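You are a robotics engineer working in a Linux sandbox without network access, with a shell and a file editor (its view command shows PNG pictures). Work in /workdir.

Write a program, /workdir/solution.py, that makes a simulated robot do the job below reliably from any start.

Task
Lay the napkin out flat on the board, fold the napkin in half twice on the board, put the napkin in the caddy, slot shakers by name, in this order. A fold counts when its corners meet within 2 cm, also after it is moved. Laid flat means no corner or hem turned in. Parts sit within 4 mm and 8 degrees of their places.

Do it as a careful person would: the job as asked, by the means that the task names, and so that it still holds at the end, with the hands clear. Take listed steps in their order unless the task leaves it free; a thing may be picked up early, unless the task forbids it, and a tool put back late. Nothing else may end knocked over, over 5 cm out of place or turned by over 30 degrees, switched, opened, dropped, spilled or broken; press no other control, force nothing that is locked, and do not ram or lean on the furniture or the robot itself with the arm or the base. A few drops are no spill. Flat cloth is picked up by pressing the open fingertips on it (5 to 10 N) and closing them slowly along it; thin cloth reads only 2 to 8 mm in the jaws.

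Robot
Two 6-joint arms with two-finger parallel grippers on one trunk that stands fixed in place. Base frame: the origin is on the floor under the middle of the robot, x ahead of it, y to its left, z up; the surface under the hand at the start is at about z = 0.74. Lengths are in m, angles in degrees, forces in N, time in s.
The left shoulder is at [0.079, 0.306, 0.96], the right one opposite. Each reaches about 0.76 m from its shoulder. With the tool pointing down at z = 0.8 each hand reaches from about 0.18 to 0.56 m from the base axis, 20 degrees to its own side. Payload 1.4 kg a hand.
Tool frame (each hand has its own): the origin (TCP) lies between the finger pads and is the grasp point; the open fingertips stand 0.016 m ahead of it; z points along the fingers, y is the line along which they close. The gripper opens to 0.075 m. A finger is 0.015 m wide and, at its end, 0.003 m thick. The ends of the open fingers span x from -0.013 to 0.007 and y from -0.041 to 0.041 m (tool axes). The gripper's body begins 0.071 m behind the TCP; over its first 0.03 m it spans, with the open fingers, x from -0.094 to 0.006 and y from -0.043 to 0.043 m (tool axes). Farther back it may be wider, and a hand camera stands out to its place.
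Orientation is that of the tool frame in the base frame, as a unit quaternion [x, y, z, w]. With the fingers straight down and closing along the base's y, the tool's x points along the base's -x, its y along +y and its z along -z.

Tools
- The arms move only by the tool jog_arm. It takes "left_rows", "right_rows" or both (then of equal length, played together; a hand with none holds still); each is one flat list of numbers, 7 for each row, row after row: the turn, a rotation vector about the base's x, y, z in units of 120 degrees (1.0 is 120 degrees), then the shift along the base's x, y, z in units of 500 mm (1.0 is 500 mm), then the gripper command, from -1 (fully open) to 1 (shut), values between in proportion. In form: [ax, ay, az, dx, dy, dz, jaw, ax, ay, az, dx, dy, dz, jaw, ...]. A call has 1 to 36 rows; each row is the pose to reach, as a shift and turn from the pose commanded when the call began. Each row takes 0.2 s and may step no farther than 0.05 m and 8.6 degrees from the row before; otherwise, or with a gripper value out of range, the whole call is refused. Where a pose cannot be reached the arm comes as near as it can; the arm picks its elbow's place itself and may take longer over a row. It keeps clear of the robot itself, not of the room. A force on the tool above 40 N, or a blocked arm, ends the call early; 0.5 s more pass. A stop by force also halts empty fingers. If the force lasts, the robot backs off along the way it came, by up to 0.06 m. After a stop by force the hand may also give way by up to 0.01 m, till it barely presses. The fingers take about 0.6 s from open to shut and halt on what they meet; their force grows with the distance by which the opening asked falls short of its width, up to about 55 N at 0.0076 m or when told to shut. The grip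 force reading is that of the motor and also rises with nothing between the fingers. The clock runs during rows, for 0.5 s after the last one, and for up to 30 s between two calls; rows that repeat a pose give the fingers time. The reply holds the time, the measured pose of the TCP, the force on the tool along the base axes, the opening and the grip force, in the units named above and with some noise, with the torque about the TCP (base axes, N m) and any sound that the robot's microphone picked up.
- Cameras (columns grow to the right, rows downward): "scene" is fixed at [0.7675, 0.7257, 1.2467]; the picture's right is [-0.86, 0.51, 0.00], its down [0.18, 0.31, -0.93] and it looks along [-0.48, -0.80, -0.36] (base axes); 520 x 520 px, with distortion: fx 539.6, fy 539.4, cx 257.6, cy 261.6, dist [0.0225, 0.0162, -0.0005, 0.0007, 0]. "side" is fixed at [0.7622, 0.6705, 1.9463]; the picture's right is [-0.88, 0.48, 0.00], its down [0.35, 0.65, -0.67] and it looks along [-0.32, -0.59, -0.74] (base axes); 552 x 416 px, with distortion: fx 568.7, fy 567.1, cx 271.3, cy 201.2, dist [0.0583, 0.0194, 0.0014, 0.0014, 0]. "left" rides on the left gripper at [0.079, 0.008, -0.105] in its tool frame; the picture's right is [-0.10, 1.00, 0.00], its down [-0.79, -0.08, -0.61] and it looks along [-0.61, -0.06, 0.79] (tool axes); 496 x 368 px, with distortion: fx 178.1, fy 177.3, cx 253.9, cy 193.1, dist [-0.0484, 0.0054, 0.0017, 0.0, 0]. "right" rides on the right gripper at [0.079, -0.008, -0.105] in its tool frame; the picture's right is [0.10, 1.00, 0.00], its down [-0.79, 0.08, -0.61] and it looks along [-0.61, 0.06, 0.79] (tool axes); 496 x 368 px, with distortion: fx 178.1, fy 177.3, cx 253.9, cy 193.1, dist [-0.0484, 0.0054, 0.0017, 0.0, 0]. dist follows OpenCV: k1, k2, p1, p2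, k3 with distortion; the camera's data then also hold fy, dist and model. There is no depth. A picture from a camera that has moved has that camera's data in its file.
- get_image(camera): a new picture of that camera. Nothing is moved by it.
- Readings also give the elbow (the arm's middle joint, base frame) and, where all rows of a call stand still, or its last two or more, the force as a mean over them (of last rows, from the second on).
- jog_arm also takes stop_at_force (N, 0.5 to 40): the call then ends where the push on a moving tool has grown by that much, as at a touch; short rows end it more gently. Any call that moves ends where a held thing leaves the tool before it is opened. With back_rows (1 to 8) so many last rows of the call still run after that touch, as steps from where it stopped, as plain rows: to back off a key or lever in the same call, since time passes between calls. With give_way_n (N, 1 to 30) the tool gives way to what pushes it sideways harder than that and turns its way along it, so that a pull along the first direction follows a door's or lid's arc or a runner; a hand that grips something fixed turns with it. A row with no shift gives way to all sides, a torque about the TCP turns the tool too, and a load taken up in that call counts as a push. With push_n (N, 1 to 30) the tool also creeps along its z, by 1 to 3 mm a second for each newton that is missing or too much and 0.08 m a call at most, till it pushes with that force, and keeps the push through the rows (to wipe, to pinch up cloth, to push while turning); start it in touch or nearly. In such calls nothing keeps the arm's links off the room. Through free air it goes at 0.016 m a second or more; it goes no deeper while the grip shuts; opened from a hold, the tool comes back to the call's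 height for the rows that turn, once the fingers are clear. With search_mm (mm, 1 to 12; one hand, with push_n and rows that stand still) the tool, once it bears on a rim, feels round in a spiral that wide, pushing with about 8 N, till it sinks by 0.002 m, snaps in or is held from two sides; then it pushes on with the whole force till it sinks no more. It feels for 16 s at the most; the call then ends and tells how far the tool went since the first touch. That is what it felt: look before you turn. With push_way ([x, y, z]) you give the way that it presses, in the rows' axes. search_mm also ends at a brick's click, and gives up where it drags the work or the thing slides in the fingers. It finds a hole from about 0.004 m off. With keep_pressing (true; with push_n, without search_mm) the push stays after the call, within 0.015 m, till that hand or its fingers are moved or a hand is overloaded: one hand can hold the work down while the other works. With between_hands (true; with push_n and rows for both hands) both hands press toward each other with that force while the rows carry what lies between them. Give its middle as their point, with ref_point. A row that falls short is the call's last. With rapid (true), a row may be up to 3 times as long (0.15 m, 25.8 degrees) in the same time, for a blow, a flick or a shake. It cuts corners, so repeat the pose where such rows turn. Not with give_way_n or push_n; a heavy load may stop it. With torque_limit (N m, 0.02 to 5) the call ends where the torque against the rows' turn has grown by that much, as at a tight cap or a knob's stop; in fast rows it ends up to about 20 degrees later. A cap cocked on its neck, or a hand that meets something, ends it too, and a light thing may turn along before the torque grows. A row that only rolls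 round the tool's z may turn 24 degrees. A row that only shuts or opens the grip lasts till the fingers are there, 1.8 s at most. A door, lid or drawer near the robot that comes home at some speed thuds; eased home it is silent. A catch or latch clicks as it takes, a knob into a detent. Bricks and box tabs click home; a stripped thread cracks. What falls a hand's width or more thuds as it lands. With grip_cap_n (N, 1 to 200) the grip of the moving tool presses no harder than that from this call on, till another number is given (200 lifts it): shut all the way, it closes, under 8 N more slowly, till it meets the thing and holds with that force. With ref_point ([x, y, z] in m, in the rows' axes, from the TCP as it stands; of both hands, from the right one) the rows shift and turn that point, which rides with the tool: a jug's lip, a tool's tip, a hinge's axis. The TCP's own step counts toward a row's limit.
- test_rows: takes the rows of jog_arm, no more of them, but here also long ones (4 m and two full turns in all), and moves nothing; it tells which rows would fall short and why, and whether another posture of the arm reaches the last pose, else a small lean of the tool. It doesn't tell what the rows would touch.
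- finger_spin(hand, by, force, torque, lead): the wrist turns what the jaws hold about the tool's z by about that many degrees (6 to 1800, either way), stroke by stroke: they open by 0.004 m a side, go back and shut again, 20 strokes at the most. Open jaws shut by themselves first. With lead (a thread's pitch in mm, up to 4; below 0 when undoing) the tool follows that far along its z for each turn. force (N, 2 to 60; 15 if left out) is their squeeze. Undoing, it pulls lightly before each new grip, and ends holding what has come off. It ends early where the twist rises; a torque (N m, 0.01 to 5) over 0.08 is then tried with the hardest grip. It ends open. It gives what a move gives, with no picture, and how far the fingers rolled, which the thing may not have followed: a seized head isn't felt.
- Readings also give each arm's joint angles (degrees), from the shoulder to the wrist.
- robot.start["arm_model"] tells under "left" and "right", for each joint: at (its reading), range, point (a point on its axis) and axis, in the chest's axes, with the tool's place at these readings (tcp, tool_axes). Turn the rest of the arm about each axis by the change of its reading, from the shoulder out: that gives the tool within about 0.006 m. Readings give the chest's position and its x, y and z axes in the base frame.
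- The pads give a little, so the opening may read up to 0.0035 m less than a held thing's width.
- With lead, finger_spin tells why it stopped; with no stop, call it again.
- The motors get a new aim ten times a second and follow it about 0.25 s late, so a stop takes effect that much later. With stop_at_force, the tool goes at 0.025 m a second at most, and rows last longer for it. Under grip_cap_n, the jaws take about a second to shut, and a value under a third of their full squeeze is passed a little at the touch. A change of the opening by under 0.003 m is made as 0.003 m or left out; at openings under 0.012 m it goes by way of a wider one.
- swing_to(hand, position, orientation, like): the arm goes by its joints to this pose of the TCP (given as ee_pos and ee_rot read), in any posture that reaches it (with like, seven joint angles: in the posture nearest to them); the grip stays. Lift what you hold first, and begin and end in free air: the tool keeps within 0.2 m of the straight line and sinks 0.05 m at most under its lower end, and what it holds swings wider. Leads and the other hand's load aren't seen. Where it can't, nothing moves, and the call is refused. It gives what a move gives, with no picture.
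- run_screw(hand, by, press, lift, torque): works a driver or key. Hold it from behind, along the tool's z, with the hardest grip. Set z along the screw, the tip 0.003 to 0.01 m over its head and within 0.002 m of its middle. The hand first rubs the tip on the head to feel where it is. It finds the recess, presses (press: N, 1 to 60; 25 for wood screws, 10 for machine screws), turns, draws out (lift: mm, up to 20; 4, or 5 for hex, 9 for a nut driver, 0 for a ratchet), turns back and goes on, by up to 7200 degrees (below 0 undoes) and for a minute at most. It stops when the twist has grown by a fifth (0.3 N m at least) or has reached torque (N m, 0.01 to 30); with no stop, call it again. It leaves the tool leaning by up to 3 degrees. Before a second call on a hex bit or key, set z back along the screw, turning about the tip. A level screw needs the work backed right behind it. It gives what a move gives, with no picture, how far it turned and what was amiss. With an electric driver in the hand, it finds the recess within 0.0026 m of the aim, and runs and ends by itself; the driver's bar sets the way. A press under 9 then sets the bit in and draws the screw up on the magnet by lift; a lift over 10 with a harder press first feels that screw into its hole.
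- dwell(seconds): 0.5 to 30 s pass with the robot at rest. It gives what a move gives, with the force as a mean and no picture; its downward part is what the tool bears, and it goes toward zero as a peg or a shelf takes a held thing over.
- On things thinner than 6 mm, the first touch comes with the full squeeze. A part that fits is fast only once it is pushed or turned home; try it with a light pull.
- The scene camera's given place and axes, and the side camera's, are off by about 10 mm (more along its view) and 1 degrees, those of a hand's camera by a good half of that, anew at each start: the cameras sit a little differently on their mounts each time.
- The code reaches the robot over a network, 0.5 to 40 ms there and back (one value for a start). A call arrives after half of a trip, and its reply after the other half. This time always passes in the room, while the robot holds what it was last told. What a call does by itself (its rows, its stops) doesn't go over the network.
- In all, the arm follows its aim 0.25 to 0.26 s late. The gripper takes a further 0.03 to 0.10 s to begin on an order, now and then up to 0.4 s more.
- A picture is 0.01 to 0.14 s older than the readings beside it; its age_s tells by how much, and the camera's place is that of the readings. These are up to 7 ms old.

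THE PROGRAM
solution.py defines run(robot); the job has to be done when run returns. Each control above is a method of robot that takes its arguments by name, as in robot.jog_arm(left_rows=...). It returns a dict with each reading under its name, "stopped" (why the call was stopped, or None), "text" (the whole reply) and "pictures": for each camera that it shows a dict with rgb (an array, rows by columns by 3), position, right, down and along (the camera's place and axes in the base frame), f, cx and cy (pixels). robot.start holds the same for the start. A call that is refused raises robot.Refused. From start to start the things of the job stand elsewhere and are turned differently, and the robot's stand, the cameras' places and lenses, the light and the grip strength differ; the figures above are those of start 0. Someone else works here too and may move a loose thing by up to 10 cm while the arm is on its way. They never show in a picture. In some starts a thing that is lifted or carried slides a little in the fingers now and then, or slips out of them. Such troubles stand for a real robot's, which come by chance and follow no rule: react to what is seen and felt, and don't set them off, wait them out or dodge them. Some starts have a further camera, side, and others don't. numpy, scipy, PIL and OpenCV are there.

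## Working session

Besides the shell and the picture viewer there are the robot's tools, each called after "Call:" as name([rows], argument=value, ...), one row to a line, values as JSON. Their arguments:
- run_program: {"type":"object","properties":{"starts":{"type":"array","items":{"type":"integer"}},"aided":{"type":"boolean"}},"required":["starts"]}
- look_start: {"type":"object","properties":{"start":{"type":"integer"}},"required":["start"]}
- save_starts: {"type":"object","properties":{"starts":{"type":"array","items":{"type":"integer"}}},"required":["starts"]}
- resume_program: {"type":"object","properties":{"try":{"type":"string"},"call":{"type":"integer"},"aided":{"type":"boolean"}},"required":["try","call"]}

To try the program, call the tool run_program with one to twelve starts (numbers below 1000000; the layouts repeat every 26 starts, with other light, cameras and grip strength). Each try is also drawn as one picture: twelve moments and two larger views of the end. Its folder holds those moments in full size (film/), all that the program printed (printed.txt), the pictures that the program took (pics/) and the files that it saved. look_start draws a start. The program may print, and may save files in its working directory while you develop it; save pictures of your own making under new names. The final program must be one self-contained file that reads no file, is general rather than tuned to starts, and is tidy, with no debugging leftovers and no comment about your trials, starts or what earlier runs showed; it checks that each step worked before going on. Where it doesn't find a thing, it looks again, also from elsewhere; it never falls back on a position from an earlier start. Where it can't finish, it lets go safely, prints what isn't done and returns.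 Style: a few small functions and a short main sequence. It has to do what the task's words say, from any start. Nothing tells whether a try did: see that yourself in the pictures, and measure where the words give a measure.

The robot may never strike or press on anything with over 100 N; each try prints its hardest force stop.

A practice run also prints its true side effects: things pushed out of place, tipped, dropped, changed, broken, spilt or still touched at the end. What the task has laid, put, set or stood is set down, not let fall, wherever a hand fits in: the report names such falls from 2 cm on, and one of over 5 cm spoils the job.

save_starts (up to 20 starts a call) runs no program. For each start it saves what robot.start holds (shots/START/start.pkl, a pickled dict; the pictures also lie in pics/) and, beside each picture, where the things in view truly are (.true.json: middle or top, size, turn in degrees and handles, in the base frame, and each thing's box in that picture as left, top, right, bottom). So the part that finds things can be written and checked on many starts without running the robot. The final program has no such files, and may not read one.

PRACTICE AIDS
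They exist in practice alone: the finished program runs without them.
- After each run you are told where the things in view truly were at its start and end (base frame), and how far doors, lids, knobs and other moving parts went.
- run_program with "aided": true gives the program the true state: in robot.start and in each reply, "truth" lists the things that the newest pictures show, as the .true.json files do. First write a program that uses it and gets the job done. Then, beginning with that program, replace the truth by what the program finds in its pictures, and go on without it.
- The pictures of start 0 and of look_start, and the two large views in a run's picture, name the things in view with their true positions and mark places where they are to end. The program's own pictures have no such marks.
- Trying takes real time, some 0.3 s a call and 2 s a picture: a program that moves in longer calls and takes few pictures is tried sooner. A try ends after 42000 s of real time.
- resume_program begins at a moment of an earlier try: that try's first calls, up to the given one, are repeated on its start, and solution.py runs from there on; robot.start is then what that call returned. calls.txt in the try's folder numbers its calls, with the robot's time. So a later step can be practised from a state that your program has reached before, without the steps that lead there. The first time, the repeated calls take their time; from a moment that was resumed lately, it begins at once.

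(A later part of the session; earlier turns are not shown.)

```bash
cd /workdir; ls runs | tail -8; ls -d runs/118_* runs/119_* | head -40; wc -l parts/*.py exp/*.py dev/*.py; cat build.sh
```

```text
119_start3160
119_start3173
119_start3184
119_start3203
119_start3206
119_start3209
119_start3219
119_start3221
runs/118_start3198
runs/118_start3199
runs/118_start3200
runs/118_start3204
runs/118_start3205
runs/118_start3207
runs/118_start3208
runs/118_start3213
runs/118_start3214
runs/118_start3215
runs/118_start3217
runs/118_start3220
runs/119_start3149
runs/119_start3150
runs/119_start3158
runs/119_start3159
runs/119_start3160
runs/119_start3173
runs/119_start3184
runs/119_start3203
runs/119_start3206
runs/119_start3209
runs/119_start3219
runs/119_start3221
   146 parts/10_geometry.py
   213 parts/20_view.py
    96 parts/30_world.py
   254 parts/40_rig.py
   130 parts/50_napkin_sight.py
   165 parts/60_cloth.py
   340 parts/62_folds.py
   202 parts/70_shaker_sight.py
   268 parts/80_shakers.py
    26 parts/90_main.py
    26 exp/base.py
    64 exp/cloth.py
    87 exp/common.py
    22 exp/e1.py
    24 exp/e10.py
    30 exp/e11.py
    20 exp/e12.py
    17 exp/e13.py
    33 exp/e14.py
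    27 exp/e15.py
    34 exp/e16.py
    20 exp/e17.py
    33 exp/e18.py
    20 exp/e19.py
    20 exp/e2.py
    21 exp/e20.py
    40 exp/e21.py
    26 exp/e3.py
    26 exp/e4.py
    15 exp/e5.py
    27 exp/e6.py
    20 exp/e7.py
    25 exp/e8.py
    14 exp/e9.py
    32 exp/f1.py
    26 exp/f2.py
    14 exp/f3.py
     6 exp/f4.py
    14 exp/f5.py
    31 exp/f6.py
    12 exp/f7.py
    39 exp/g1.py
    18 exp/g2.py
    41 exp/g3.py
    19 exp/g4.py
    32 exp/g5.py
    24 exp/h1.py
    58 exp/p1.py
    58 exp/p10.py
    47 exp/p11.py
    70 exp/p12.py
    58 exp/p13.py
    92 exp/p14.py
   133 exp/p15.py
   121 exp/p16.py
   163 exp/p17.py
   164 exp/p18.py
    58 exp/p19.py
     3 exp/p2.py
     5 exp/p3.py
    11 exp/p4.py
    67 exp/p5.py
    78 exp/p6.py
    42 exp/p7.py
    44 exp/p8.py
    23 exp/p9.py
    18 exp/q1.py
    27 exp/q2.py
    52 exp/r1.py
    66 exp/r2.py
    48 exp/r3.py
    11 exp/r4.py
    51 exp/s1.py
    99 exp/wrap.py
    20 dev/cam.py
    59 dev/debug.py
    50 dev/edg.py
    40 dev/kin.py
    45 dev/mot.py
  4720 total
#!/bin/bash
# usage: build.sh [experiment file]; without one, builds the plain program
cd /workdir
if [ -n "$1" ]; then cat parts/*.py dev/debug.py "$@" > solution.py; else cat parts/*.py > solution.py; fi
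python3 -m py_compile solution.py && wc -l solution.py
```

```bash
cd /workdir; cat parts/10_geometry.py parts/20_view.py parts/30_world.py
```

```text
"""Lay a napkin flat, fold it twice, put it in the caddy and slot the shakers by name."""
from collections import namedtuple

import cv2
import numpy as np
from scipy import ndimage
from scipy.optimize import linear_sum_assignment
from scipy.spatial.transform import Rotation

HANDS = ("left", "right")
AHEAD, LEFT, UP = np.eye(3)
TABLE_Z = 0.74
BOARD_SIZE = np.array([0.38, 0.40, 0.022])
CADDY_SIZE = np.array([0.33, 0.26, 0.03])
COMPARTMENT_SIZE = np.array([0.246, 0.243])
COMPARTMENT_MIDDLE = np.array([-0.036, 0.0, 0.006])
NAPKIN_SIDE = 0.318
CORNER_SIGNS = np.array([[1, 1, 0], [-1, 1, 0], [-1, -1, 0], [1, -1, 0]])      # anticlockwise from the far left
BOARD_Z = TABLE_Z + BOARD_SIZE[2]
CLEAR_Z = 0.88                                     # fingertips at this height pass over everything
PLATFORM_EDGE = np.array([0.165, 0.0, 0.875])      # the upper front edge of the robot's own platform
FULL_OPENING = 0.075
TIP = np.array([0.0, 0.0, 0.016])                  # between the fingertips, in tool axes
FINGER_POINT = np.array([0.004, 0.039, 0.016])     # the point of an open finger that its camera sees
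CAMERA_PLACE = np.array([0.079, 0.0, -0.105])


class Unfinished(Exception):
    """A step could not be done."""


# ---------------------------------------------------------------- geometry

def unit(v):
    v = np.asarray(v, float)
    return v / (np.linalg.norm(v, axis=-1, keepdims=True) + 1e-12)


def at_height(xy, z):
    return np.array([xy[0], xy[1], z])


def turn(rotvec):
    return cv2.Rodrigues(np.asarray(rotvec, float))[0]


def rotvec_of(R):
    return Rotation.from_matrix(R).as_rotvec()


def direction(degrees):
    return np.array([np.cos(np.radians(degrees)), np.sin(np.radians(degrees)), 0.0])


def heading_of(v):
    return np.degrees(np.arctan2(v[1], v[0]))


def wrap(degrees, period=360):
    return (degrees + period / 2) % period - period / 2


def pose(position, R=None):
    T = np.eye(4)
    T[:3, 3] = position
    if R is not None:
        T[:3, :3] = R
    return T


def apply(T, points):
    return np.asarray(points, float) @ T[:3, :3].T + T[:3, 3]


def shifted(T, step):
    return pose(T[:3, 3] + step, T[:3, :3])


def nudged(T, twist):
    return pose(T[:3, 3] + twist[:3], turn(twist[3:]) @ T[:3, :3])


def leaned(T, rotvec):
    """The tool turned about its fingertips."""
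    R = turn(rotvec) @ T[:3, :3]
    return pose(apply(T, TIP) - R @ TIP, R)


def yawed(degrees):
    return turn(np.radians(degrees) * UP)


def tool_pose(point, heading, tilt=0.0, held=TIP):
    """The tool with its point `held` at `point`, its fingers leaning by `tilt` toward `heading`."""
    R = yawed(heading) @ turn([0, -np.radians(tilt), 0]) @ np.diag([-1.0, 1.0, -1.0])
    return pose(point - R @ held, R)


class Arm:
    """The kinematics of one arm, with the errors by which it differs from its readings."""

    JOINTS = [0, 1, 3, 4, 5, 6]
    # Spread of: joint offsets, sag of three joints, shift and lean of the base, shift and turn of the camera.
    ERROR_SPREAD = np.r_[np.radians([1, 1, 1, 2, 2, 2.5]), [0.02, 0.02, 0.05], [0.006] * 3, [0.008, 0.015],
                         [0.006, 0.006, 0.015], [0.012] * 3]

    def __init__(self, model, chest):
        self.home = np.radians(model["at"])[self.JOINTS]
        self.limits = np.radians(model["range"])[self.JOINTS]
        self.limits[2, 0] = np.radians(33)          # a straighter elbow makes the arm unsteady
        self.points = np.array(model["point"])[self.JOINTS] + chest
        self.axes = unit(np.array(model["axis"])[self.JOINTS])
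        self.tool = pose(np.add(model["tcp"], chest), Rotation.from_matrix(np.transpose(model["tool_axes"])).as_matrix())
        self.base = self.points[0]

    def chain(self, q):
        T, points, axes = np.eye(4), [], []
        for point, axis, angle in zip(self.points, self.axes, q - self.home):
            points.append(apply(T, point))
            axes.append(T[:3, :3] @ axis)
            R = turn(axis * angle)
            T = T @ pose(point - R @ point, R)
        return T @ self.tool, np.array(points), np.array(axes)

    def correction(self, q, errors):
        """The transform from the tool's pose as read to its true pose."""
        read, points, axes = self.chain(q)
        lever = ((points[5] + 0.05 * read[:3, 2] - points[1:4]) * np.cross(axes[1:4], UP)).sum(1)
        true = self.chain(q + errors[:6] + np.r_[0, errors[6:9] * lever, 0, 0])[0]
        R = turn([errors[12], errors[13], 0])
        return pose(self.base - R @ self.base + errors[9:12], R) @ true @ np.linalg.inv(read)

    def solve(self, target, margin=0.03):
        """Joint angles for a pose, and by how far (m) they miss it."""
        offset = target[:3, 3] - self.base
        q = np.array([np.arctan2(offset[1], offset[0]) * self.axes[0, 2], 0.4, 1.4, 1.0, 1.57, 0.0])
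        for _ in range(30):
            T, points, axes = self.chain(q)
            error = np.r_[target[:3, 3] - T[:3, 3], 0.2 * rotvec_of(target[:3, :3] @ T[:3, :3].T)]
            jacobian = np.vstack([np.cross(axes, T[:3, 3] - points).T, 0.2 * axes.T])
            step = np.linalg.solve(jacobian.T @ jacobian + 2e-4 * np.eye(6), jacobian.T @ error)
            moved = np.clip(q + step * min(1, 0.6 / (np.abs(step).max() + 1e-9)), *(self.limits + [margin, -margin]).T)
            if np.abs(moved - q).max() < 1e-3:
                break
            q = moved
        return q, np.linalg.norm(error)


# ---------------------------------------------------------------- pictures

def sample(image, uv):
    uv = np.asarray(uv, np.float32)
    flat = uv if uv.ndim == 3 else uv.reshape(-1, 1, 2)
    values = cv2.remap(image, flat, None, cv2.INTER_LINEAR, borderMode=cv2.BORDER_CONSTANT)
    return values.reshape(uv.shape[:-1] + image.shape[2:])


def tones(rgb):
    """Brightness, and the logs of red over green and of green over blue."""
    logs = np.log(np.maximum(rgb, 0) + 4)
    return rgb.max(-1), logs[..., 0] - logs[..., 1], logs[..., 1] - logs[..., 2]


def is_board(rgb):
    value, red, yellow = tones(rgb)
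    return (value > 45) & (yellow > 0.14) & (red > 0.06) & (red < 0.08 + 0.75 * yellow)


def is_caddy(rgb):
    value, red, yellow = tones(rgb)
    return (value > 15) & (red > 0.15) & (yellow > 0.04) & (red > 0.08 + 0.75 * yellow)


def is_check(rgb):
    """The red and pink squares of the napkin."""
    value, red, yellow = tones(rgb)
    return (value > 30) & (red > 0.22) & (yellow < 0.04 + 0.1 * red)


def is_table(rgb):
    value, red, yellow = tones(rgb)
    return (value > 55) & (np.abs(red) < 0.11) & (np.abs(yellow) < 0.14)


class View:
    """A picture and the pose of the camera that took it."""

    def __init__(self, picture):
        self.rgb = picture["rgb"].astype(np.float32)
        self.focal = np.array([picture["f"], picture.get("fy", picture["f"])])
        self.centre = np.array([picture["cx"], picture["cy"]])
        self.dist = np.array(picture.get("dist", np.zeros(5)), float)
        axes = np.transpose([picture["right"], picture["down"], picture["along"]])
        self.pose = pose(picture["position"], Rotation.from_matrix(axes).as_matrix())
        self.free = np.ones(self.rgb.shape[:2], np.float32)

    @property
    def place(self):
        return self.pose[:3, 3]

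    def project(self, points, T=None):
        T = self.pose if T is None else T
        local = (np.asarray(points) - T[:3, 3]) @ T[:3, :3]
        x, y = np.moveaxis(local[..., :2] / np.maximum(local[..., 2:], 1e-3), -1, 0)
        k1, k2, p1, p2, k3 = self.dist
        r = np.minimum(x * x + y * y, 5)
        scale = 1 + r * (k1 + r * (k2 + r * k3))
        bent = [x * scale + 2 * p1 * x * y + p2 * (r + 2 * x * x), y * scale + p1 * (r + 2 * y * y) + 2 * p2 * x * y]
        return np.stack(bent, -1) * self.focal + self.centre

    def rays(self, uv):
        flat = ((np.asarray(uv, float) - self.centre) / self.focal).reshape(-1, 1, 2)
        flat = cv2.undistortPointsIter(flat, np.eye(3), self.dist, None, None, (3, 30, 1e-9)).reshape(-1, 2)
        return np.c_[flat, np.ones(len(flat))] @ self.pose[:3, :3].T

    def on_plane(self, uv, z):
        rays = self.rays(uv)
        return self.place + rays * ((z - self.place[2]) / rays[:, 2:])

    def colours(self, points):
        """The colour at each point, and whether the point is in free view."""
        uv = self.project(points)
        return sample(self.rgb, uv), (sample(self.free, uv) > 0.99) & self.faces(points)

    def faces(self, points):
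        """Whether the points lie in front of the camera and clear of the robot's platform."""
        rays = np.asarray(points) - self.place
        passing = self.place[0] + rays[..., 0] * np.clip((PLATFORM_EDGE[2] - self.place[2]) / rays[..., 2], 0, 1)
        return (rays @ self.pose[:3, 2] > 0.03) & (passing > PLATFORM_EDGE[0])

    def hide(self, points, margin=3):
        """Marks the hull of these points as covered."""
        hull = cv2.convexHull(np.clip(self.project(points), -2000, 2000).astype(np.int32))
        cv2.fillConvexPoly(self.free, hull, 0)
        cv2.polylines(self.free, [hull], True, 0, 2 * margin)

    def hide_gripper(self, tool, opening, margin=3):
        for side in (-1, 1):
            inner = opening / 2
            tip = [[x, side * (inner + y), 0.016] for x in (-0.013, 0.006) for y in (0, 0.003)]
            root = [[x, side * (inner + y), -0.071] for x in (-0.094, 0.006) for y in (0, 0.024)]
            self.hide(apply(tool, tip + root), margin)
        body = [[x, y, z] for x in (-0.094, 0.006) for y in (-0.05, 0.05) for z in (-0.066, -0.13)]
        self.hide(apply(tool, body), margin)


class Grid:
    """A level raster on which pictures are laid out as seen from above; rows run along x, columns along y."""

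    def __init__(self, middle, size, step):
        self.step = step
        self.origin = np.asarray(middle[:2]) - np.asarray(size[:2]) / 2
        self.shape = tuple(np.round(np.asarray(size[:2]) / step).astype(int) + 1)
        self.xy = self.place(np.stack(np.indices(self.shape), -1))

    def place(self, cell):
        return self.origin + np.asarray(cell) * self.step

    def cell(self, xy):
        return (np.asarray(xy)[..., :2] - self.origin) / self.step

    def picture(self, view, z):
        return view.colours(np.dstack([self.xy, np.full(self.shape, z)]))

    def peak(self, score):
        return self.place(np.unravel_index(np.argmax(score), self.shape))


def white_of(view):
    """The colour cast of a camera, taken from the pale table top."""
    rgb, seen = Grid((0.5, 0), (0.5, 1.6), 0.01).picture(view, TABLE_Z)
    value, red, yellow = tones(rgb)
    rgb = rgb[seen & (value < 250) & (np.abs(red - 0.05) < 0.2) & (np.abs(yellow - 0.08) < 0.25)]
    if len(rgb) < 20:
        return np.ones(3, np.float32)
    rgb = rgb[rgb[:, 1] >= np.percentile(rgb[:, 1], 60)]
    return np.median(rgb / rgb[:, 1:2], axis=0).astype(np.float32)


def find_checks(views):
    """The rough middle of the napkin: the place where red and white squares lie thickest together."""
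    grid, score = Grid((0.45, 0), (0.8, 1.6), 0.004), 0
    for view in views:
        rgb, seen = grid.picture(view, BOARD_Z + 0.01)
        red, white = (ndimage.uniform_filter(1.0 * (seen & test(rgb)), 8) for test in (is_check, is_table))
        score = score + ndimage.gaussian_filter(red * white, 14)
    return grid.peak(score) if score.max() > 0.02 else None


def find_rectangle(views, belongs, size, near, within):
    """The rough middle of a rectangle of this size and colour that has other colours around it."""
    grid = Grid(near, size[:2] + 2 * within + 0.06, 0.005)
    evidence = np.zeros(grid.shape)
    for view in views:
        rgb, seen = grid.picture(view, BOARD_Z)
        cloth = ndimage.uniform_filter(1.0 * is_check(rgb), 9) * (belongs is is_board) > 0.1
        known = is_table(rgb) | is_board(rgb) | is_caddy(rgb)
        steepness = unit(view.place - at_height(near, BOARD_Z))[2]
        evidence += seen * steepness ** 2 * np.where(belongs(rgb) | cloth, 1.0, -1.0 * known)

    def total(extra):
        window = np.round((size[:2] + extra) / grid.step).astype(int)
        return ndimage.uniform_filter(evidence, window, mode="constant") * window.prod()

    score = total(0) - 2 * (total(0.06) - total(0))
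    score[np.linalg.norm(grid.xy - near, axis=-1) > within] = 0
    return grid.peak(score) if score.max() > 0.1 * size[:2].prod() / grid.step ** 2 else None


def box_outline(size, eye, count=36):
    """Points on the outline of a box as seen from `eye`, with their outward and lengthwise directions."""
    rows = []
    for axis, sign in ((0, 1), (0, -1), (1, 1), (1, -1)):
        out, along = sign * np.eye(3)[axis], np.eye(3)[1 - axis]
        middle = out * size[axis] / 2
        middle = middle + UP * (0 if (eye - middle) @ out > 0 else size[2])
        rows += [(middle + s * size[1 - axis] * along, out, along) for s in np.linspace(-0.47, 0.47, count)]
    return np.moveaxis(np.array(rows), 1, 0)


def find_edges(view, points, outward, along, belongs, reach):
    """Seeks the step from a thing's colour to the table's across each outline point."""
    uv = view.project(points)
    tangent = unit(view.project(points + 1e-3 * along) - uv)
    normal = tangent[:, ::-1] * [-1, 1]
    normal *= np.sign(((view.project(points + 1e-3 * outward) - uv) * normal).sum(1))[:, None]
    steps = np.arange(-reach - 4, reach + 4.1, 0.5)
    line = uv[:, None] + steps[:, None] * normal[:, None]
    rgb = sum(sample(view.rgb, line + k * tangent[:, None]) for k in (-1.5, 0, 1.5)) / 3
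    free = sample(view.free, line) > 0.99
    signal = rgb @ ([1, 1, -2] if belongs is is_board else [0, -1, 0])
    drop = -ndimage.gaussian_filter1d(signal, 1.8, axis=1, order=1)
    fits = np.roll(belongs(rgb) & free, 5, 1) & np.roll(is_table(rgb) & free, -5, 1)
    fits &= (drop > 1.5) & (drop >= np.roll(drop, 1, 1)) & (drop >= np.roll(drop, -1, 1))
    fits[:, :8] = fits[:, -8:] = False
    found = fits.any(1) & view.faces(points + 0.005 * outward)
    best = np.where(fits, drop, 0).argmax(1)[found]
    before, peak, after = (drop[found, best + k] for k in (-1, 0, 1))
    offset = steps[best] + 0.25 * (before - after) / (before - 2 * peak + after - 1e-9)
    return found, uv[found] + offset[:, None] * normal[found], normal[found]


def find_fingertip(brightness, near):
    """The point of the dark finger that stands near this pixel."""
    left, top = np.round(near).astype(int) - [30, 28]
    patch = cv2.GaussianBlur(brightness, (0, 0), 0.6)[top:top + 70, left:left + 60]
    patch = cv2.resize(patch, None, fx=4, fy=4, interpolation=cv2.INTER_CUBIC)
    dark, behind = np.percentile(patch, 4), np.median(patch[:110])
    for _ in range(2):
        labels, count = ndimage.label(patch < (dark + behind) / 2)
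        feet = np.bincount(labels[-1], minlength=count + 1)[1:]
        if not feet.any():
            return None
        rows, columns = np.nonzero(labels == 1 + feet.argmax())
        row, column = rows.min(), columns[rows < rows.min() + 8].mean()
        if row < 16 or not 12 < column < 228:
            return None
        behind = np.median(patch[row - 14:row - 8, int(column) - 12:int(column) + 12])
    return np.array([left + column / 4 - 0.375, top + row / 4 - 0.5]) if behind > dark + 40 else None


# ---------------------------------------------------------------- calibration

class World:
    """Estimates the arms' errors and the poses of board and caddy together, from the hands' pictures."""

    PARTS = {"left": slice(0, 20), "right": slice(20, 40), "board": slice(40, 43), "caddy": slice(43, 46)}
    BOXES = {"board": (BOARD_SIZE, is_board), "caddy": (CADDY_SIZE, is_caddy)}
    PLAY = np.r_[[0.001] * 3, [0.003] * 3]          # what the joints' play adds to one picture
    LOST = np.array([0.025, 0.025, 0.06])

    def __init__(self, start):
        self.arms = {hand: Arm(start["arm_model"][hand], start["chest position"]) for hand in HANDS}
        self.state = np.zeros(46)
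        self.covariance = np.diag(np.r_[Arm.ERROR_SPREAD, Arm.ERROR_SPREAD, self.LOST, self.LOST] ** 2)

    def reset(self, name, xy):
        part = self.PARTS[name]
        self.state[part] = [xy[0], xy[1], 0]
        self.covariance[part, :] = self.covariance[:, part] = 0
        self.covariance[part, part] = np.diag(self.LOST ** 2)

    def loosen(self):
        """Allows for board and caddy having slid a little."""
        self.covariance[40:, 40:] += np.diag(np.tile([0.003, 0.003, 0.008], 2) ** 2)

    def frame(self, name, state=None):
        """The frame of the board or caddy, at the middle of its underside."""
        x, y, yaw = (self.state if state is None else state)[self.PARTS[name]]
        return pose([x, y, TABLE_Z], turn(yaw * UP))

    def correction(self, hand, q, state=None):
        return self.arms[hand].correction(q, (self.state if state is None else state)[self.PARTS[hand]])

    def mount(self, hand, state=None):
        """The true camera in the frame of the camera as given."""
        errors = (self.state if state is None else state)[self.PARTS[hand]]
        return pose(errors[14:17], turn(errors[17:20]))

    def update(self, measure, parts, rounds):
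        """An iterated Kalman update. `measure(state, round)` gives a residual function of the state and the play."""
        prior = np.r_[self.state, np.zeros(6)]
        information = np.zeros((52, 52))
        information[:46, :46] = np.linalg.inv(self.covariance)
        information[46:, 46:] = np.diag(self.PLAY ** -2.0)
        active = np.r_[tuple(self.PARTS[part] for part in parts) + (slice(46, 52),)]
        state, total = prior.copy(), information
        for scale in rounds:
            residual = measure(state, scale)
            for _ in range(3):
                error = residual(state)
                jacobian = np.zeros((len(error), 52))
                for k in active:
                    jacobian[:, k] = (residual(state + 1e-5 * np.eye(52)[k]) - error) / 1e-5
                weighted = jacobian.T / (1 + (error / scale) ** 2)
                total = information + weighted @ jacobian
                state -= np.linalg.solve(total, weighted @ error + information @ (state - prior))
        self.state, self.covariance = state[:46], np.linalg.inv(total)[:46, :46]
        return state

    def register(self, hand, view, q, rough=False):
        """Fits a hand's picture to the outlines of board and caddy; returns how many edge points of each were found and in view."""
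        given, counts = view.given_pose, {}

        def camera(state):
            return nudged(self.correction(hand, q, state) @ given @ self.mount(hand, state), state[46:])

        def measure(state, scale):
            view.pose, edges = camera(state), {}
            for name, (size, belongs) in self.BOXES.items():
                T = self.frame(name, state)
                points, outward, along = box_outline(size, apply(np.linalg.inv(T), view.place))
                found, uv, normal = find_edges(view, apply(T, points), outward @ T[:3, :3].T, along @ T[:3, :3].T,
                                               belongs, round(6 * scale))
                edges[name] = points[found], uv, normal
                counts[name] = found.sum(), view.colours(apply(T, points))[1].sum()

            def residual(state):
                T = camera(state)
                return np.concatenate([((view.project(apply(self.frame(name, state), points), T) - uv) * normal).sum(1)
                                       for name, (points, uv, normal) in edges.items()])
            return residual

        view.pose = camera(self.update(measure, (hand, "board", "caddy"), (5, 3, 1.5, 0.5) if rough else (1.5, 0.5)))
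        return counts

    def register_fingers(self, hand, view, brightness):
        """Fits the camera's mount to where it sees the open fingertips; returns whether it saw both."""
        points = apply(view.tool_in_camera, [FINGER_POINT * [1, -1, 1], FINGER_POINT])
        seen = [find_fingertip(brightness, uv) for uv in view.project(points, self.mount(hand))]
        if any(tip is None for tip in seen):
            return False
        self.update(lambda *_: lambda state: 2 * (view.project(points, self.mount(hand, state)) - seen).ravel(),
                    (hand,), (100,))
        return True
```

```bash
cd /workdir; cat parts/40_rig.py parts/50_napkin_sight.py
```

```text
# ---------------------------------------------------------------- moving and looking

MOST_ROWS = 36


def twist_between(A, B):
    return np.r_[B[:3, 3] - A[:3, 3], rotvec_of(B[:3, :3] @ A[:3, :3].T)]


def rows_of(steps):
    """Each hand's steps of (shift and turn, opening) in the units of the robot's rows."""
    return {hand + "_rows": [float(value) for twist, opening in hand_steps for value in
                             (*np.degrees(twist[3:]) / 120, *twist[:3] / 0.5, 1 - 2 * min(opening / FULL_OPENING, 1))]
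            for hand, hand_steps in steps.items()}


def other(hand):
    return HANDS[hand == "left"]


def side_of(hand):
    return 1 if hand == "left" else -1


class Rig:
    """The robot, commanded and read in true poses."""

    def __init__(self, robot):
        self.robot, self.reading = robot, robot.start
        self.world = World(robot.start)
        self.openings = {hand: robot.start[hand + "_finger_gap"] for hand in HANDS}
        self.loads = {}                             # points round what a hand holds, in its tool axes
        self.aims = {}                              # the pose, as read, that each hand was last sent to
        self.busy = set()                           # hands that hold cloth
        self.handled = None                         # the name of the shaker that was gripped last
        self.whites = {name: white_of(View(picture)) for name, picture in robot.start["pictures"].items()}

    def joints(self, hand):
        return np.radians(self.reading[hand + "_joint angles"])[Arm.JOINTS]

    def read_pose(self, hand):
        return pose(self.reading[hand + "_ee_pos"], Rotation.from_quat(self.reading[hand + "_ee_rot"]).as_matrix())

    def tool(self, hand):
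        return self.world.correction(hand, self.joints(hand)) @ self.read_pose(hand)

    def tip(self, hand):
        return apply(self.tool(hand), TIP)

    def gap(self, hand):
        return self.reading[hand + "_finger_gap"]

    def bearing(self, hand, point):
        return heading_of(np.subtract(point[:2], self.world.arms[hand].base[:2]))

    def distance(self, hand, point):
        return np.linalg.norm(np.subtract(point[:2], self.world.arms[hand].base[:2]))

    def as_read(self, hand, target):
        """The reading that belongs to a true pose."""
        return np.linalg.inv(self.world.correction(hand, self.world.arms[hand].solve(target)[0])) @ target

    def reaches(self, hand, target):
        return self.world.arms[hand].solve(self.as_read(hand, target), 0.06)[1] < 0.001

    def eased(self, hand, target):
        """The pose, leaned about the fingertips by as little as brings it within reach and clear of the arm's base."""
        tip = apply(target, TIP)
        outward = direction(self.bearing(hand, tip))
        axis, crowding = np.cross(outward, UP), min((0.21 - self.distance(hand, tip)) / 0.05, 1)
        if crowding > 0 and tip[2] < 0.92:
            return leaned(target, -axis * max(np.radians(24) * crowding + np.arcsin(target[:3, 2] @ outward), 0))
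        poses = (leaned(target, axis * lean) for lean in np.radians(np.arange(0, 85, 3)))
        return next((T for T in poses if self.reaches(hand, T)), target)

    def allows(self, hand, target):
        """Whether the hand can take this pose without leaning."""
        return self.reaches(hand, target) and np.allclose(self.eased(hand, target), target)

    def jog(self, steps, **options):
        """Plays rows of (shift and turn, opening) for each hand; returns why they ended early, if they did."""
        self.openings.update({hand: hand_steps[-1][1] for hand, hand_steps in steps.items()})
        self.reading = self.robot.jog_arm(**rows_of(steps), **options)
        return self.reading["stopped"]

    def outset(self, hand, taut):
        """The pose from which a move is reckoned: it makes up for what the last one fell short by, but not along taut cloth."""
        T = self.read_pose(hand)
        return T if taut is None else shifted(T, taut * (taut @ (self.aims[hand] - T)[:3, 3]))

    def route(self, paths, speed, taut):
        """Each hand's poses, as read, at the outset and after each row of the way through its path."""
        paths = {hand: [self.outset(hand, taut)] +
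                 [self.as_read(hand, self.eased(hand, T)) for T in np.reshape(path, (-1, 4, 4))] for hand, path in paths.items()}
        poses = {hand: path[:1] for hand, path in paths.items()}
        for k in range(1, len(next(iter(paths.values())))):
            legs = {hand: path[k - 1:k + 1] for hand, path in paths.items()}
            count = max(max(np.linalg.norm(twist_between(A, B)[:3]) / (0.2 * speed),
                            np.linalg.norm(twist_between(A, B)[3:]) / 0.135) for A, B in legs.values())
            for hand, (A, B) in legs.items():
                poses[hand] += [nudged(A, share * twist_between(A, B)) for share in np.linspace(0, 1, int(count) + 2)[1:]]
        return poses

    def steps_along(self, route):
        return {hand: [(twist_between(poses[0], T), self.openings[hand]) for T in poses[1:]] for hand, poses in route.items()}

    def go(self, paths, speed=0.2, taut=None, **options):
        """Moves the hands together through their poses; returns why the move was stopped, if it was."""
        route = self.route(paths, speed, taut)
        for first in range(0, len(next(iter(route.values()))) - 1, MOST_ROWS):
            part = {hand: poses[first:first + MOST_ROWS + 1] for hand, poses in route.items()}
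            self.aims.update({hand: poses[-1] for hand, poses in part.items()})
            if self.jog(self.steps_along(part), **options):
                return self.reading["stopped"]
            if "out of reach" in self.reading["text"] and any(
                    np.linalg.norm((self.read_pose(hand) - poses[-1])[:3, 3]) > 0.02 for hand, poses in part.items()):
                return "out of reach"
        return None

    def have_room(self, paths, taut=None):
        """Whether the arms can follow these paths without meeting the robot or each other."""
        route = self.route(paths, 0.2, taut)
        kept = np.unique(np.linspace(0, len(next(iter(route.values()))) - 1, MOST_ROWS + 1).round().astype(int))
        route = {hand: [poses[k] for k in kept] for hand, poses in route.items()}
        return "would meet" not in self.robot.test_rows(**rows_of(self.steps_along(route)))["text"]

    def settle(self, targets, tolerance=0.0015, tries=3):
        """Takes out what the joints' friction leaves of a move."""
        for _ in range(tries):
            off = {hand: T for hand, T in targets.items() if np.linalg.norm((self.tool(hand) - T)[:3, 3]) > tolerance}
            if not off or self.go(off):
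                break

    def grip(self, openings, rows=1, wait=0, **options):
        """Changes the openings evenly over so many rows, with the hands at rest."""
        steps = {hand: [(np.zeros(6), value) for value in
                        np.r_[[self.openings[hand]] * wait, np.linspace(self.openings[hand], opening, rows + 1)[1:]]]
                 for hand, opening in openings.items()}
        return self.jog(steps, **options)

    def rise(self, hands, height, speed=0.15):
        """Lifts the fingertips of these hands straight up to this height."""
        low = {hand: height - self.tip(hand)[2] for hand in hands if self.tip(hand)[2] < height - 0.005}
        return low and self.go({hand: shifted(self.tool(hand), step * UP) for hand, step in low.items()}, speed)

    def rest_pose(self, hand):
        heading = 45 * side_of(hand)
        return tool_pose(at_height(self.world.arms[hand].base + 0.3 * direction(heading), 0.97), heading)

    def ways(self, targets, height=CLEAR_Z):
        """Paths to these poses above all that stands on the table; a free hand without one makes way."""
        paths = {}
        for hand in HANDS:
            if hand not in self.busy:
                T = targets.get(hand, self.rest_pose(hand))
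                above = self.eased(hand, shifted(T, max(height - apply(T, TIP)[2], 0) * UP))
                paths[hand] = [self.halfway(hand, above), above, T]
        return paths

    def travel(self, targets, height=CLEAR_Z):
        self.rise([hand for hand in HANDS if hand not in self.busy], height)
        return self.go(self.ways(targets, height))

    def halfway(self, hand, target):
        """The pose halfway to the target, with the wrist turned the way that its joints allow."""
        arm = self.world.arms[hand]
        R = arm.chain((self.joints(hand) + arm.solve(target)[0]) / 2)[0][:3, :3]
        return pose((self.tip(hand) + apply(target, TIP)) / 2 - R @ TIP, R)

    def nearer(self, point):
        return min(HANDS, key=lambda hand: self.distance(hand, point))

    def view_of(self, name, picture):
        view = View(picture)
        view.rgb /= self.whites[name]
        return view

    def picture(self, hand, margin):
        """A picture from a hand's camera, posed as far as the arm's errors are known."""
        view = self.view_of(hand, self.robot.get_image(camera=hand)["pictures"][hand])
        view.given_pose, view.tool_in_camera = view.pose, np.linalg.inv(view.pose) @ self.read_pose(hand)
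        view.pose = view.pose @ self.world.mount(hand)
        view.hide_gripper(self.read_pose(hand), self.gap(hand), margin)
        if hand in self.loads:
            view.hide(apply(self.read_pose(hand), self.loads[hand]), 8)
        view.pose = self.world.correction(hand, self.joints(hand)) @ view.pose
        return view

    def look(self, hand, rough=False):
        """A picture from a hand's camera, with its true pose."""
        view = self.picture(hand, 10 if rough else 3)
        view.edge_counts = self.world.register(hand, view, self.joints(hand), rough)
        view.tool = view.pose @ np.linalg.inv(self.world.mount(hand)) @ view.tool_in_camera
        return view

    def viewing_pose(self, hand, point, height, heading):
        """A pose from which the hand's camera sees the point well clear of the fingers."""
        for tilt in range(0, 50, 5):
            for z in (height, height - 0.03):
                T = tool_pose(at_height(point, z), heading, tilt, held=np.zeros(3))
                ray, camera = T[:3, :3] @ unit([-0.25, 0, 0.97]), apply(T, CAMERA_PLACE)
                T = shifted(T, point - camera - ray * (point[2] - camera[2]) / ray[2])
                T = shifted(T, max(PLATFORM_EDGE[0] + 0.02 - apply(T, CAMERA_PLACE)[0], 0) * AHEAD)
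                if self.reaches(hand, T):
                    return T
        return T

    def look_at(self, hand, point, height, heading, rough=False):
        self.travel({hand: self.viewing_pose(hand, point, height, heading)})
        return self.look(hand, rough)


def board_top(rig):
    return shifted(rig.world.frame("board"), BOARD_SIZE[2] * UP)


def compartment(rig):
    return rig.world.frame("caddy") @ pose(COMPARTMENT_MIDDLE)


def place_roughly(rig, views):
    """Finds the board under the napkin and the caddy beside it; returns whether both were found."""
    napkin = find_checks(views)
    board = None if napkin is None else find_rectangle(views, is_board, BOARD_SIZE, napkin, 0.15)
    caddy = None if board is None else find_rectangle(views, is_caddy, CADDY_SIZE, board, 0.55)
    if caddy is not None:
        rig.world.reset("board", board)
        rig.world.reset("caddy", caddy)
    return caddy is not None


def survey(rig):
    """Finds board and caddy, and calibrates both arms on them."""
    views = [rig.view_of(name, picture) for name, picture in rig.robot.start["pictures"].items()]
    for aim in ((0.42, 0.2), (0.42, -0.2), (0.42, 0.45), (0.42, -0.5), None):
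        if place_roughly(rig, views):
            break
        if aim is None:
            raise Unfinished("board and caddy are not to be seen")
        hand = rig.nearer(aim)
        rig.travel({hand: rig.viewing_pose(hand, at_height(aim, BOARD_Z), 1.0, 0)})
        views.append(rig.picture(hand, 10))
    first = rig.nearer(board_top(rig)[:3, 3])
    for hand in (first, other(first)):
        middle = board_top(rig)[:3, 3]
        bearing = rig.bearing(hand, middle)
        rig.travel({hand: rig.viewing_pose(hand, middle, 1.0, 0.7 * bearing)})
        if hand == first:
            place_roughly(rig, [rig.picture(hand, 10)] + views[:1])
        seen = [rig.look(hand, rough=True), rig.look_at(hand, middle, 0.93, bearing / 2 - 35, rough=True)]
        rig.world.register_fingers(hand, seen[0], np.max([view.rgb.max(2) for view in seen], axis=0))
        rig.look_at(hand, middle, 0.95, bearing / 2 + 35)


# ---------------------------------------------------------------- seeing the napkin

def disc(radius):
    return cv2.getStructuringElement(cv2.MORPH_ELLIPSE, (2 * radius + 1,) * 2)


def reshape_mask(mask, operation, radius):
    return cv2.morphologyEx(mask.astype(np.uint8), operation, disc(radius)) > 0


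def fit_line(points):
    """The direction of the line through these points and a point on it, as four numbers."""
    return cv2.fitLine(points[:, :2].astype(np.float32), cv2.DIST_L2, 0, 0.01, 0.01).ravel()


def cloth_on_board(rgb, on_board):
    """The share of cloth at each cell of a picture, by how much of the wood's yellow is missing."""
    red, yellow = tones(rgb)[1:]
    checks = reshape_mask(is_check(rgb) | on_board & (red > 0.2 + 1.5 * np.abs(yellow)), cv2.MORPH_OPEN, 2)
    near = reshape_mask(checks, cv2.MORPH_DILATE, 28)
    yellow = (rgb[..., 1] - rgb[..., 2]) / (rgb[..., 0] + 4)
    if not checks.any() or not (on_board & ~near).any():
        return np.zeros(checks.shape)
    wood, cloth = np.median(yellow[on_board & ~near]), np.median(yellow[checks])
    share = np.clip((wood - yellow) / (wood - cloth), 0, 1)
    return np.where(on_board, share * near, reshape_mask(checks, cv2.MORPH_CLOSE, 14))


class Napkin:
    """The outline of the napkin, in steps of a millimetre, and its four corners, anticlockwise from the far left."""

    def __init__(self, mask, grid, z):
        contours = cv2.findContours(mask.astype(np.uint8), cv2.RETR_EXTERNAL, cv2.CHAIN_APPROX_NONE)[0]
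        contour = max(contours, key=cv2.contourArea)
        self.area = cv2.contourArea(contour) * grid.step ** 2 / NAPKIN_SIDE ** 2
        points = ndimage.gaussian_filter1d(grid.place(contour[:, 0, ::-1]), 2, axis=0, mode="wrap")
        run = np.r_[0, np.cumsum(np.linalg.norm(np.diff(points, axis=0), axis=1))]
        marks = np.arange(0, run[-1], 0.001)
        self.outline = np.c_[np.interp(marks, run, points[:, 0]), np.interp(marks, run, points[:, 1]), np.full(len(marks), z)]
        self.middle = at_height(grid.place(np.argwhere(mask).mean(0)), z)
        self.yaw = wrap(-cv2.minAreaRect(contour)[2], 90)
        self.axis = heading_of(np.linalg.eigh(np.cov(np.argwhere(mask).T))[1][:, 1])
        self.marks = [np.argmax(self.outline @ direction(self.yaw + angle)) for angle in (45, 135, -135, -45)]
        self.corners = self.outline[self.marks]

    def farthest(self, way):
        return self.outline[np.argmax(self.outline @ way)]

    def stretch(self, start, stop):
        return self.outline[np.arange(start, stop) % len(self.outline)]

    def inward(self, k):
        """The way from a corner into the cloth."""
        return unit(self.stretch(self.marks[k] - 50, self.marks[k] + 50).mean(0) - self.corners[k])

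    def side_middle(self, k):
        middle = (self.corners[k] + self.corners[(k + 1) % 4]) / 2
        return self.outline[np.linalg.norm(self.outline - middle, axis=1).argmin()]

    def sides(self):
        """The lengths of the left, near, right and far side."""
        return np.linalg.norm(np.roll(self.corners, -1, 0) - self.corners, axis=1)

    def bluntness(self, k):
        """By how much a corner falls short of the point where its two hems would meet."""
        lines = [fit_line(self.stretch(self.marks[k] + a, self.marks[k] + b)) for a, b in ((-70, -25), (25, 70))]
        steps = np.linalg.lstsq(np.c_[lines[0][:2], -lines[1][:2]], lines[1][2:] - lines[0][2:], rcond=None)[0]
        return (self.corners[k, :2] - lines[0][2:] - steps[0] * lines[0][:2]) @ self.inward(k)[:2]

    def shortfalls(self):
        return np.maximum(NAPKIN_SIDE - self.sides(), 0)

    def flaws(self):
        """How much cloth seems to be missing at each corner."""
        return self.shortfalls() + np.roll(self.shortfalls(), 1) + [2 * abs(self.bluntness(k)) for k in range(4)]

    def measures(self, length, width):
        """Whether the outline is about that of a rectangle of this length along x and this width."""
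        return np.abs(self.sides() - np.tile([length, width], 2)).max() < 0.04 and \
            abs(self.area - length * width / NAPKIN_SIDE ** 2) < 0.06

    def is_flat(self):
        return self.area > 0.93 and self.shortfalls().max() < 0.016 and max(map(self.bluntness, range(4))) < 0.01


def napkin_on_board(rig, views):
    board = board_top(rig)
    grid = Grid(board[:3, 3], BOARD_SIZE + 0.2, 0.001)
    on_board = (np.abs((grid.xy - board[:2, 3]) @ board[:2, :2]) < BOARD_SIZE[:2] / 2 - 0.005).all(-1)
    total, weights = np.zeros(grid.shape), np.full(grid.shape, 1e-9)
    for view in views:
        rgb, seen = grid.picture(view, BOARD_Z + 0.002)
        weight = seen / (((grid.xy - view.place[:2]) ** 2).sum(-1) + (view.place[2] - BOARD_Z) ** 2) ** 2
        total += weight * cloth_on_board(rgb * seen[..., None], on_board & seen)
        weights += weight
    mask = reshape_mask(total / weights > 0.55, cv2.MORPH_OPEN, 3)
    return Napkin(mask, grid, BOARD_Z) if mask.sum() > 8000 else None


def see_napkin(rig):
    """Looks at the near and the far half of the board, with the other hand too if that shows no napkin."""
    rig.world.loosen()
    board = board_top(rig)
    hand = rig.nearer(board[:3, 3])
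    for hand in (hand, other(hand)):
        rig.openings[hand] = 0.0
        napkin = napkin_on_board(rig, [rig.look_at(hand, apply(board, x * AHEAD), 0.96, 0) for x in (-0.085, 0.09)])
        if napkin:
            return napkin
    raise Unfinished("the napkin is not to be seen on the board")


def see_napkin_at_caddy(rig):
    """Finds the folded napkin by its red squares, in the caddy or on the way there."""
    rig.world.loosen()
    middle = compartment(rig)[:3, 3]
    grid, checks = Grid(middle + 0.2 * LEFT, (0.5, 0.8), 0.001), False
    hand = rig.nearer(middle)
    rig.openings[hand] = 0.0
    for y in (0, 0.25):
        rgb, seen = grid.picture(rig.look_at(hand, middle + y * LEFT, 0.97, 0), BOARD_Z)
        local = apply(np.linalg.inv(compartment(rig)), np.dstack([grid.xy, np.zeros(grid.shape)]))
        labels = (local[..., 0] > COMPARTMENT_SIZE[0] / 2 - 0.005) & (np.abs(local[..., 1]) < CADDY_SIZE[1] / 2)
        checks = checks | reshape_mask(is_check(rgb) & seen & ~labels, cv2.MORPH_OPEN, 3)
        mask = reshape_mask(checks, cv2.MORPH_CLOSE, 16)
        if mask.sum() > 14000:
            return Napkin(mask, grid, BOARD_Z)
    raise Unfinished("the folded napkin is not to be seen")
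```

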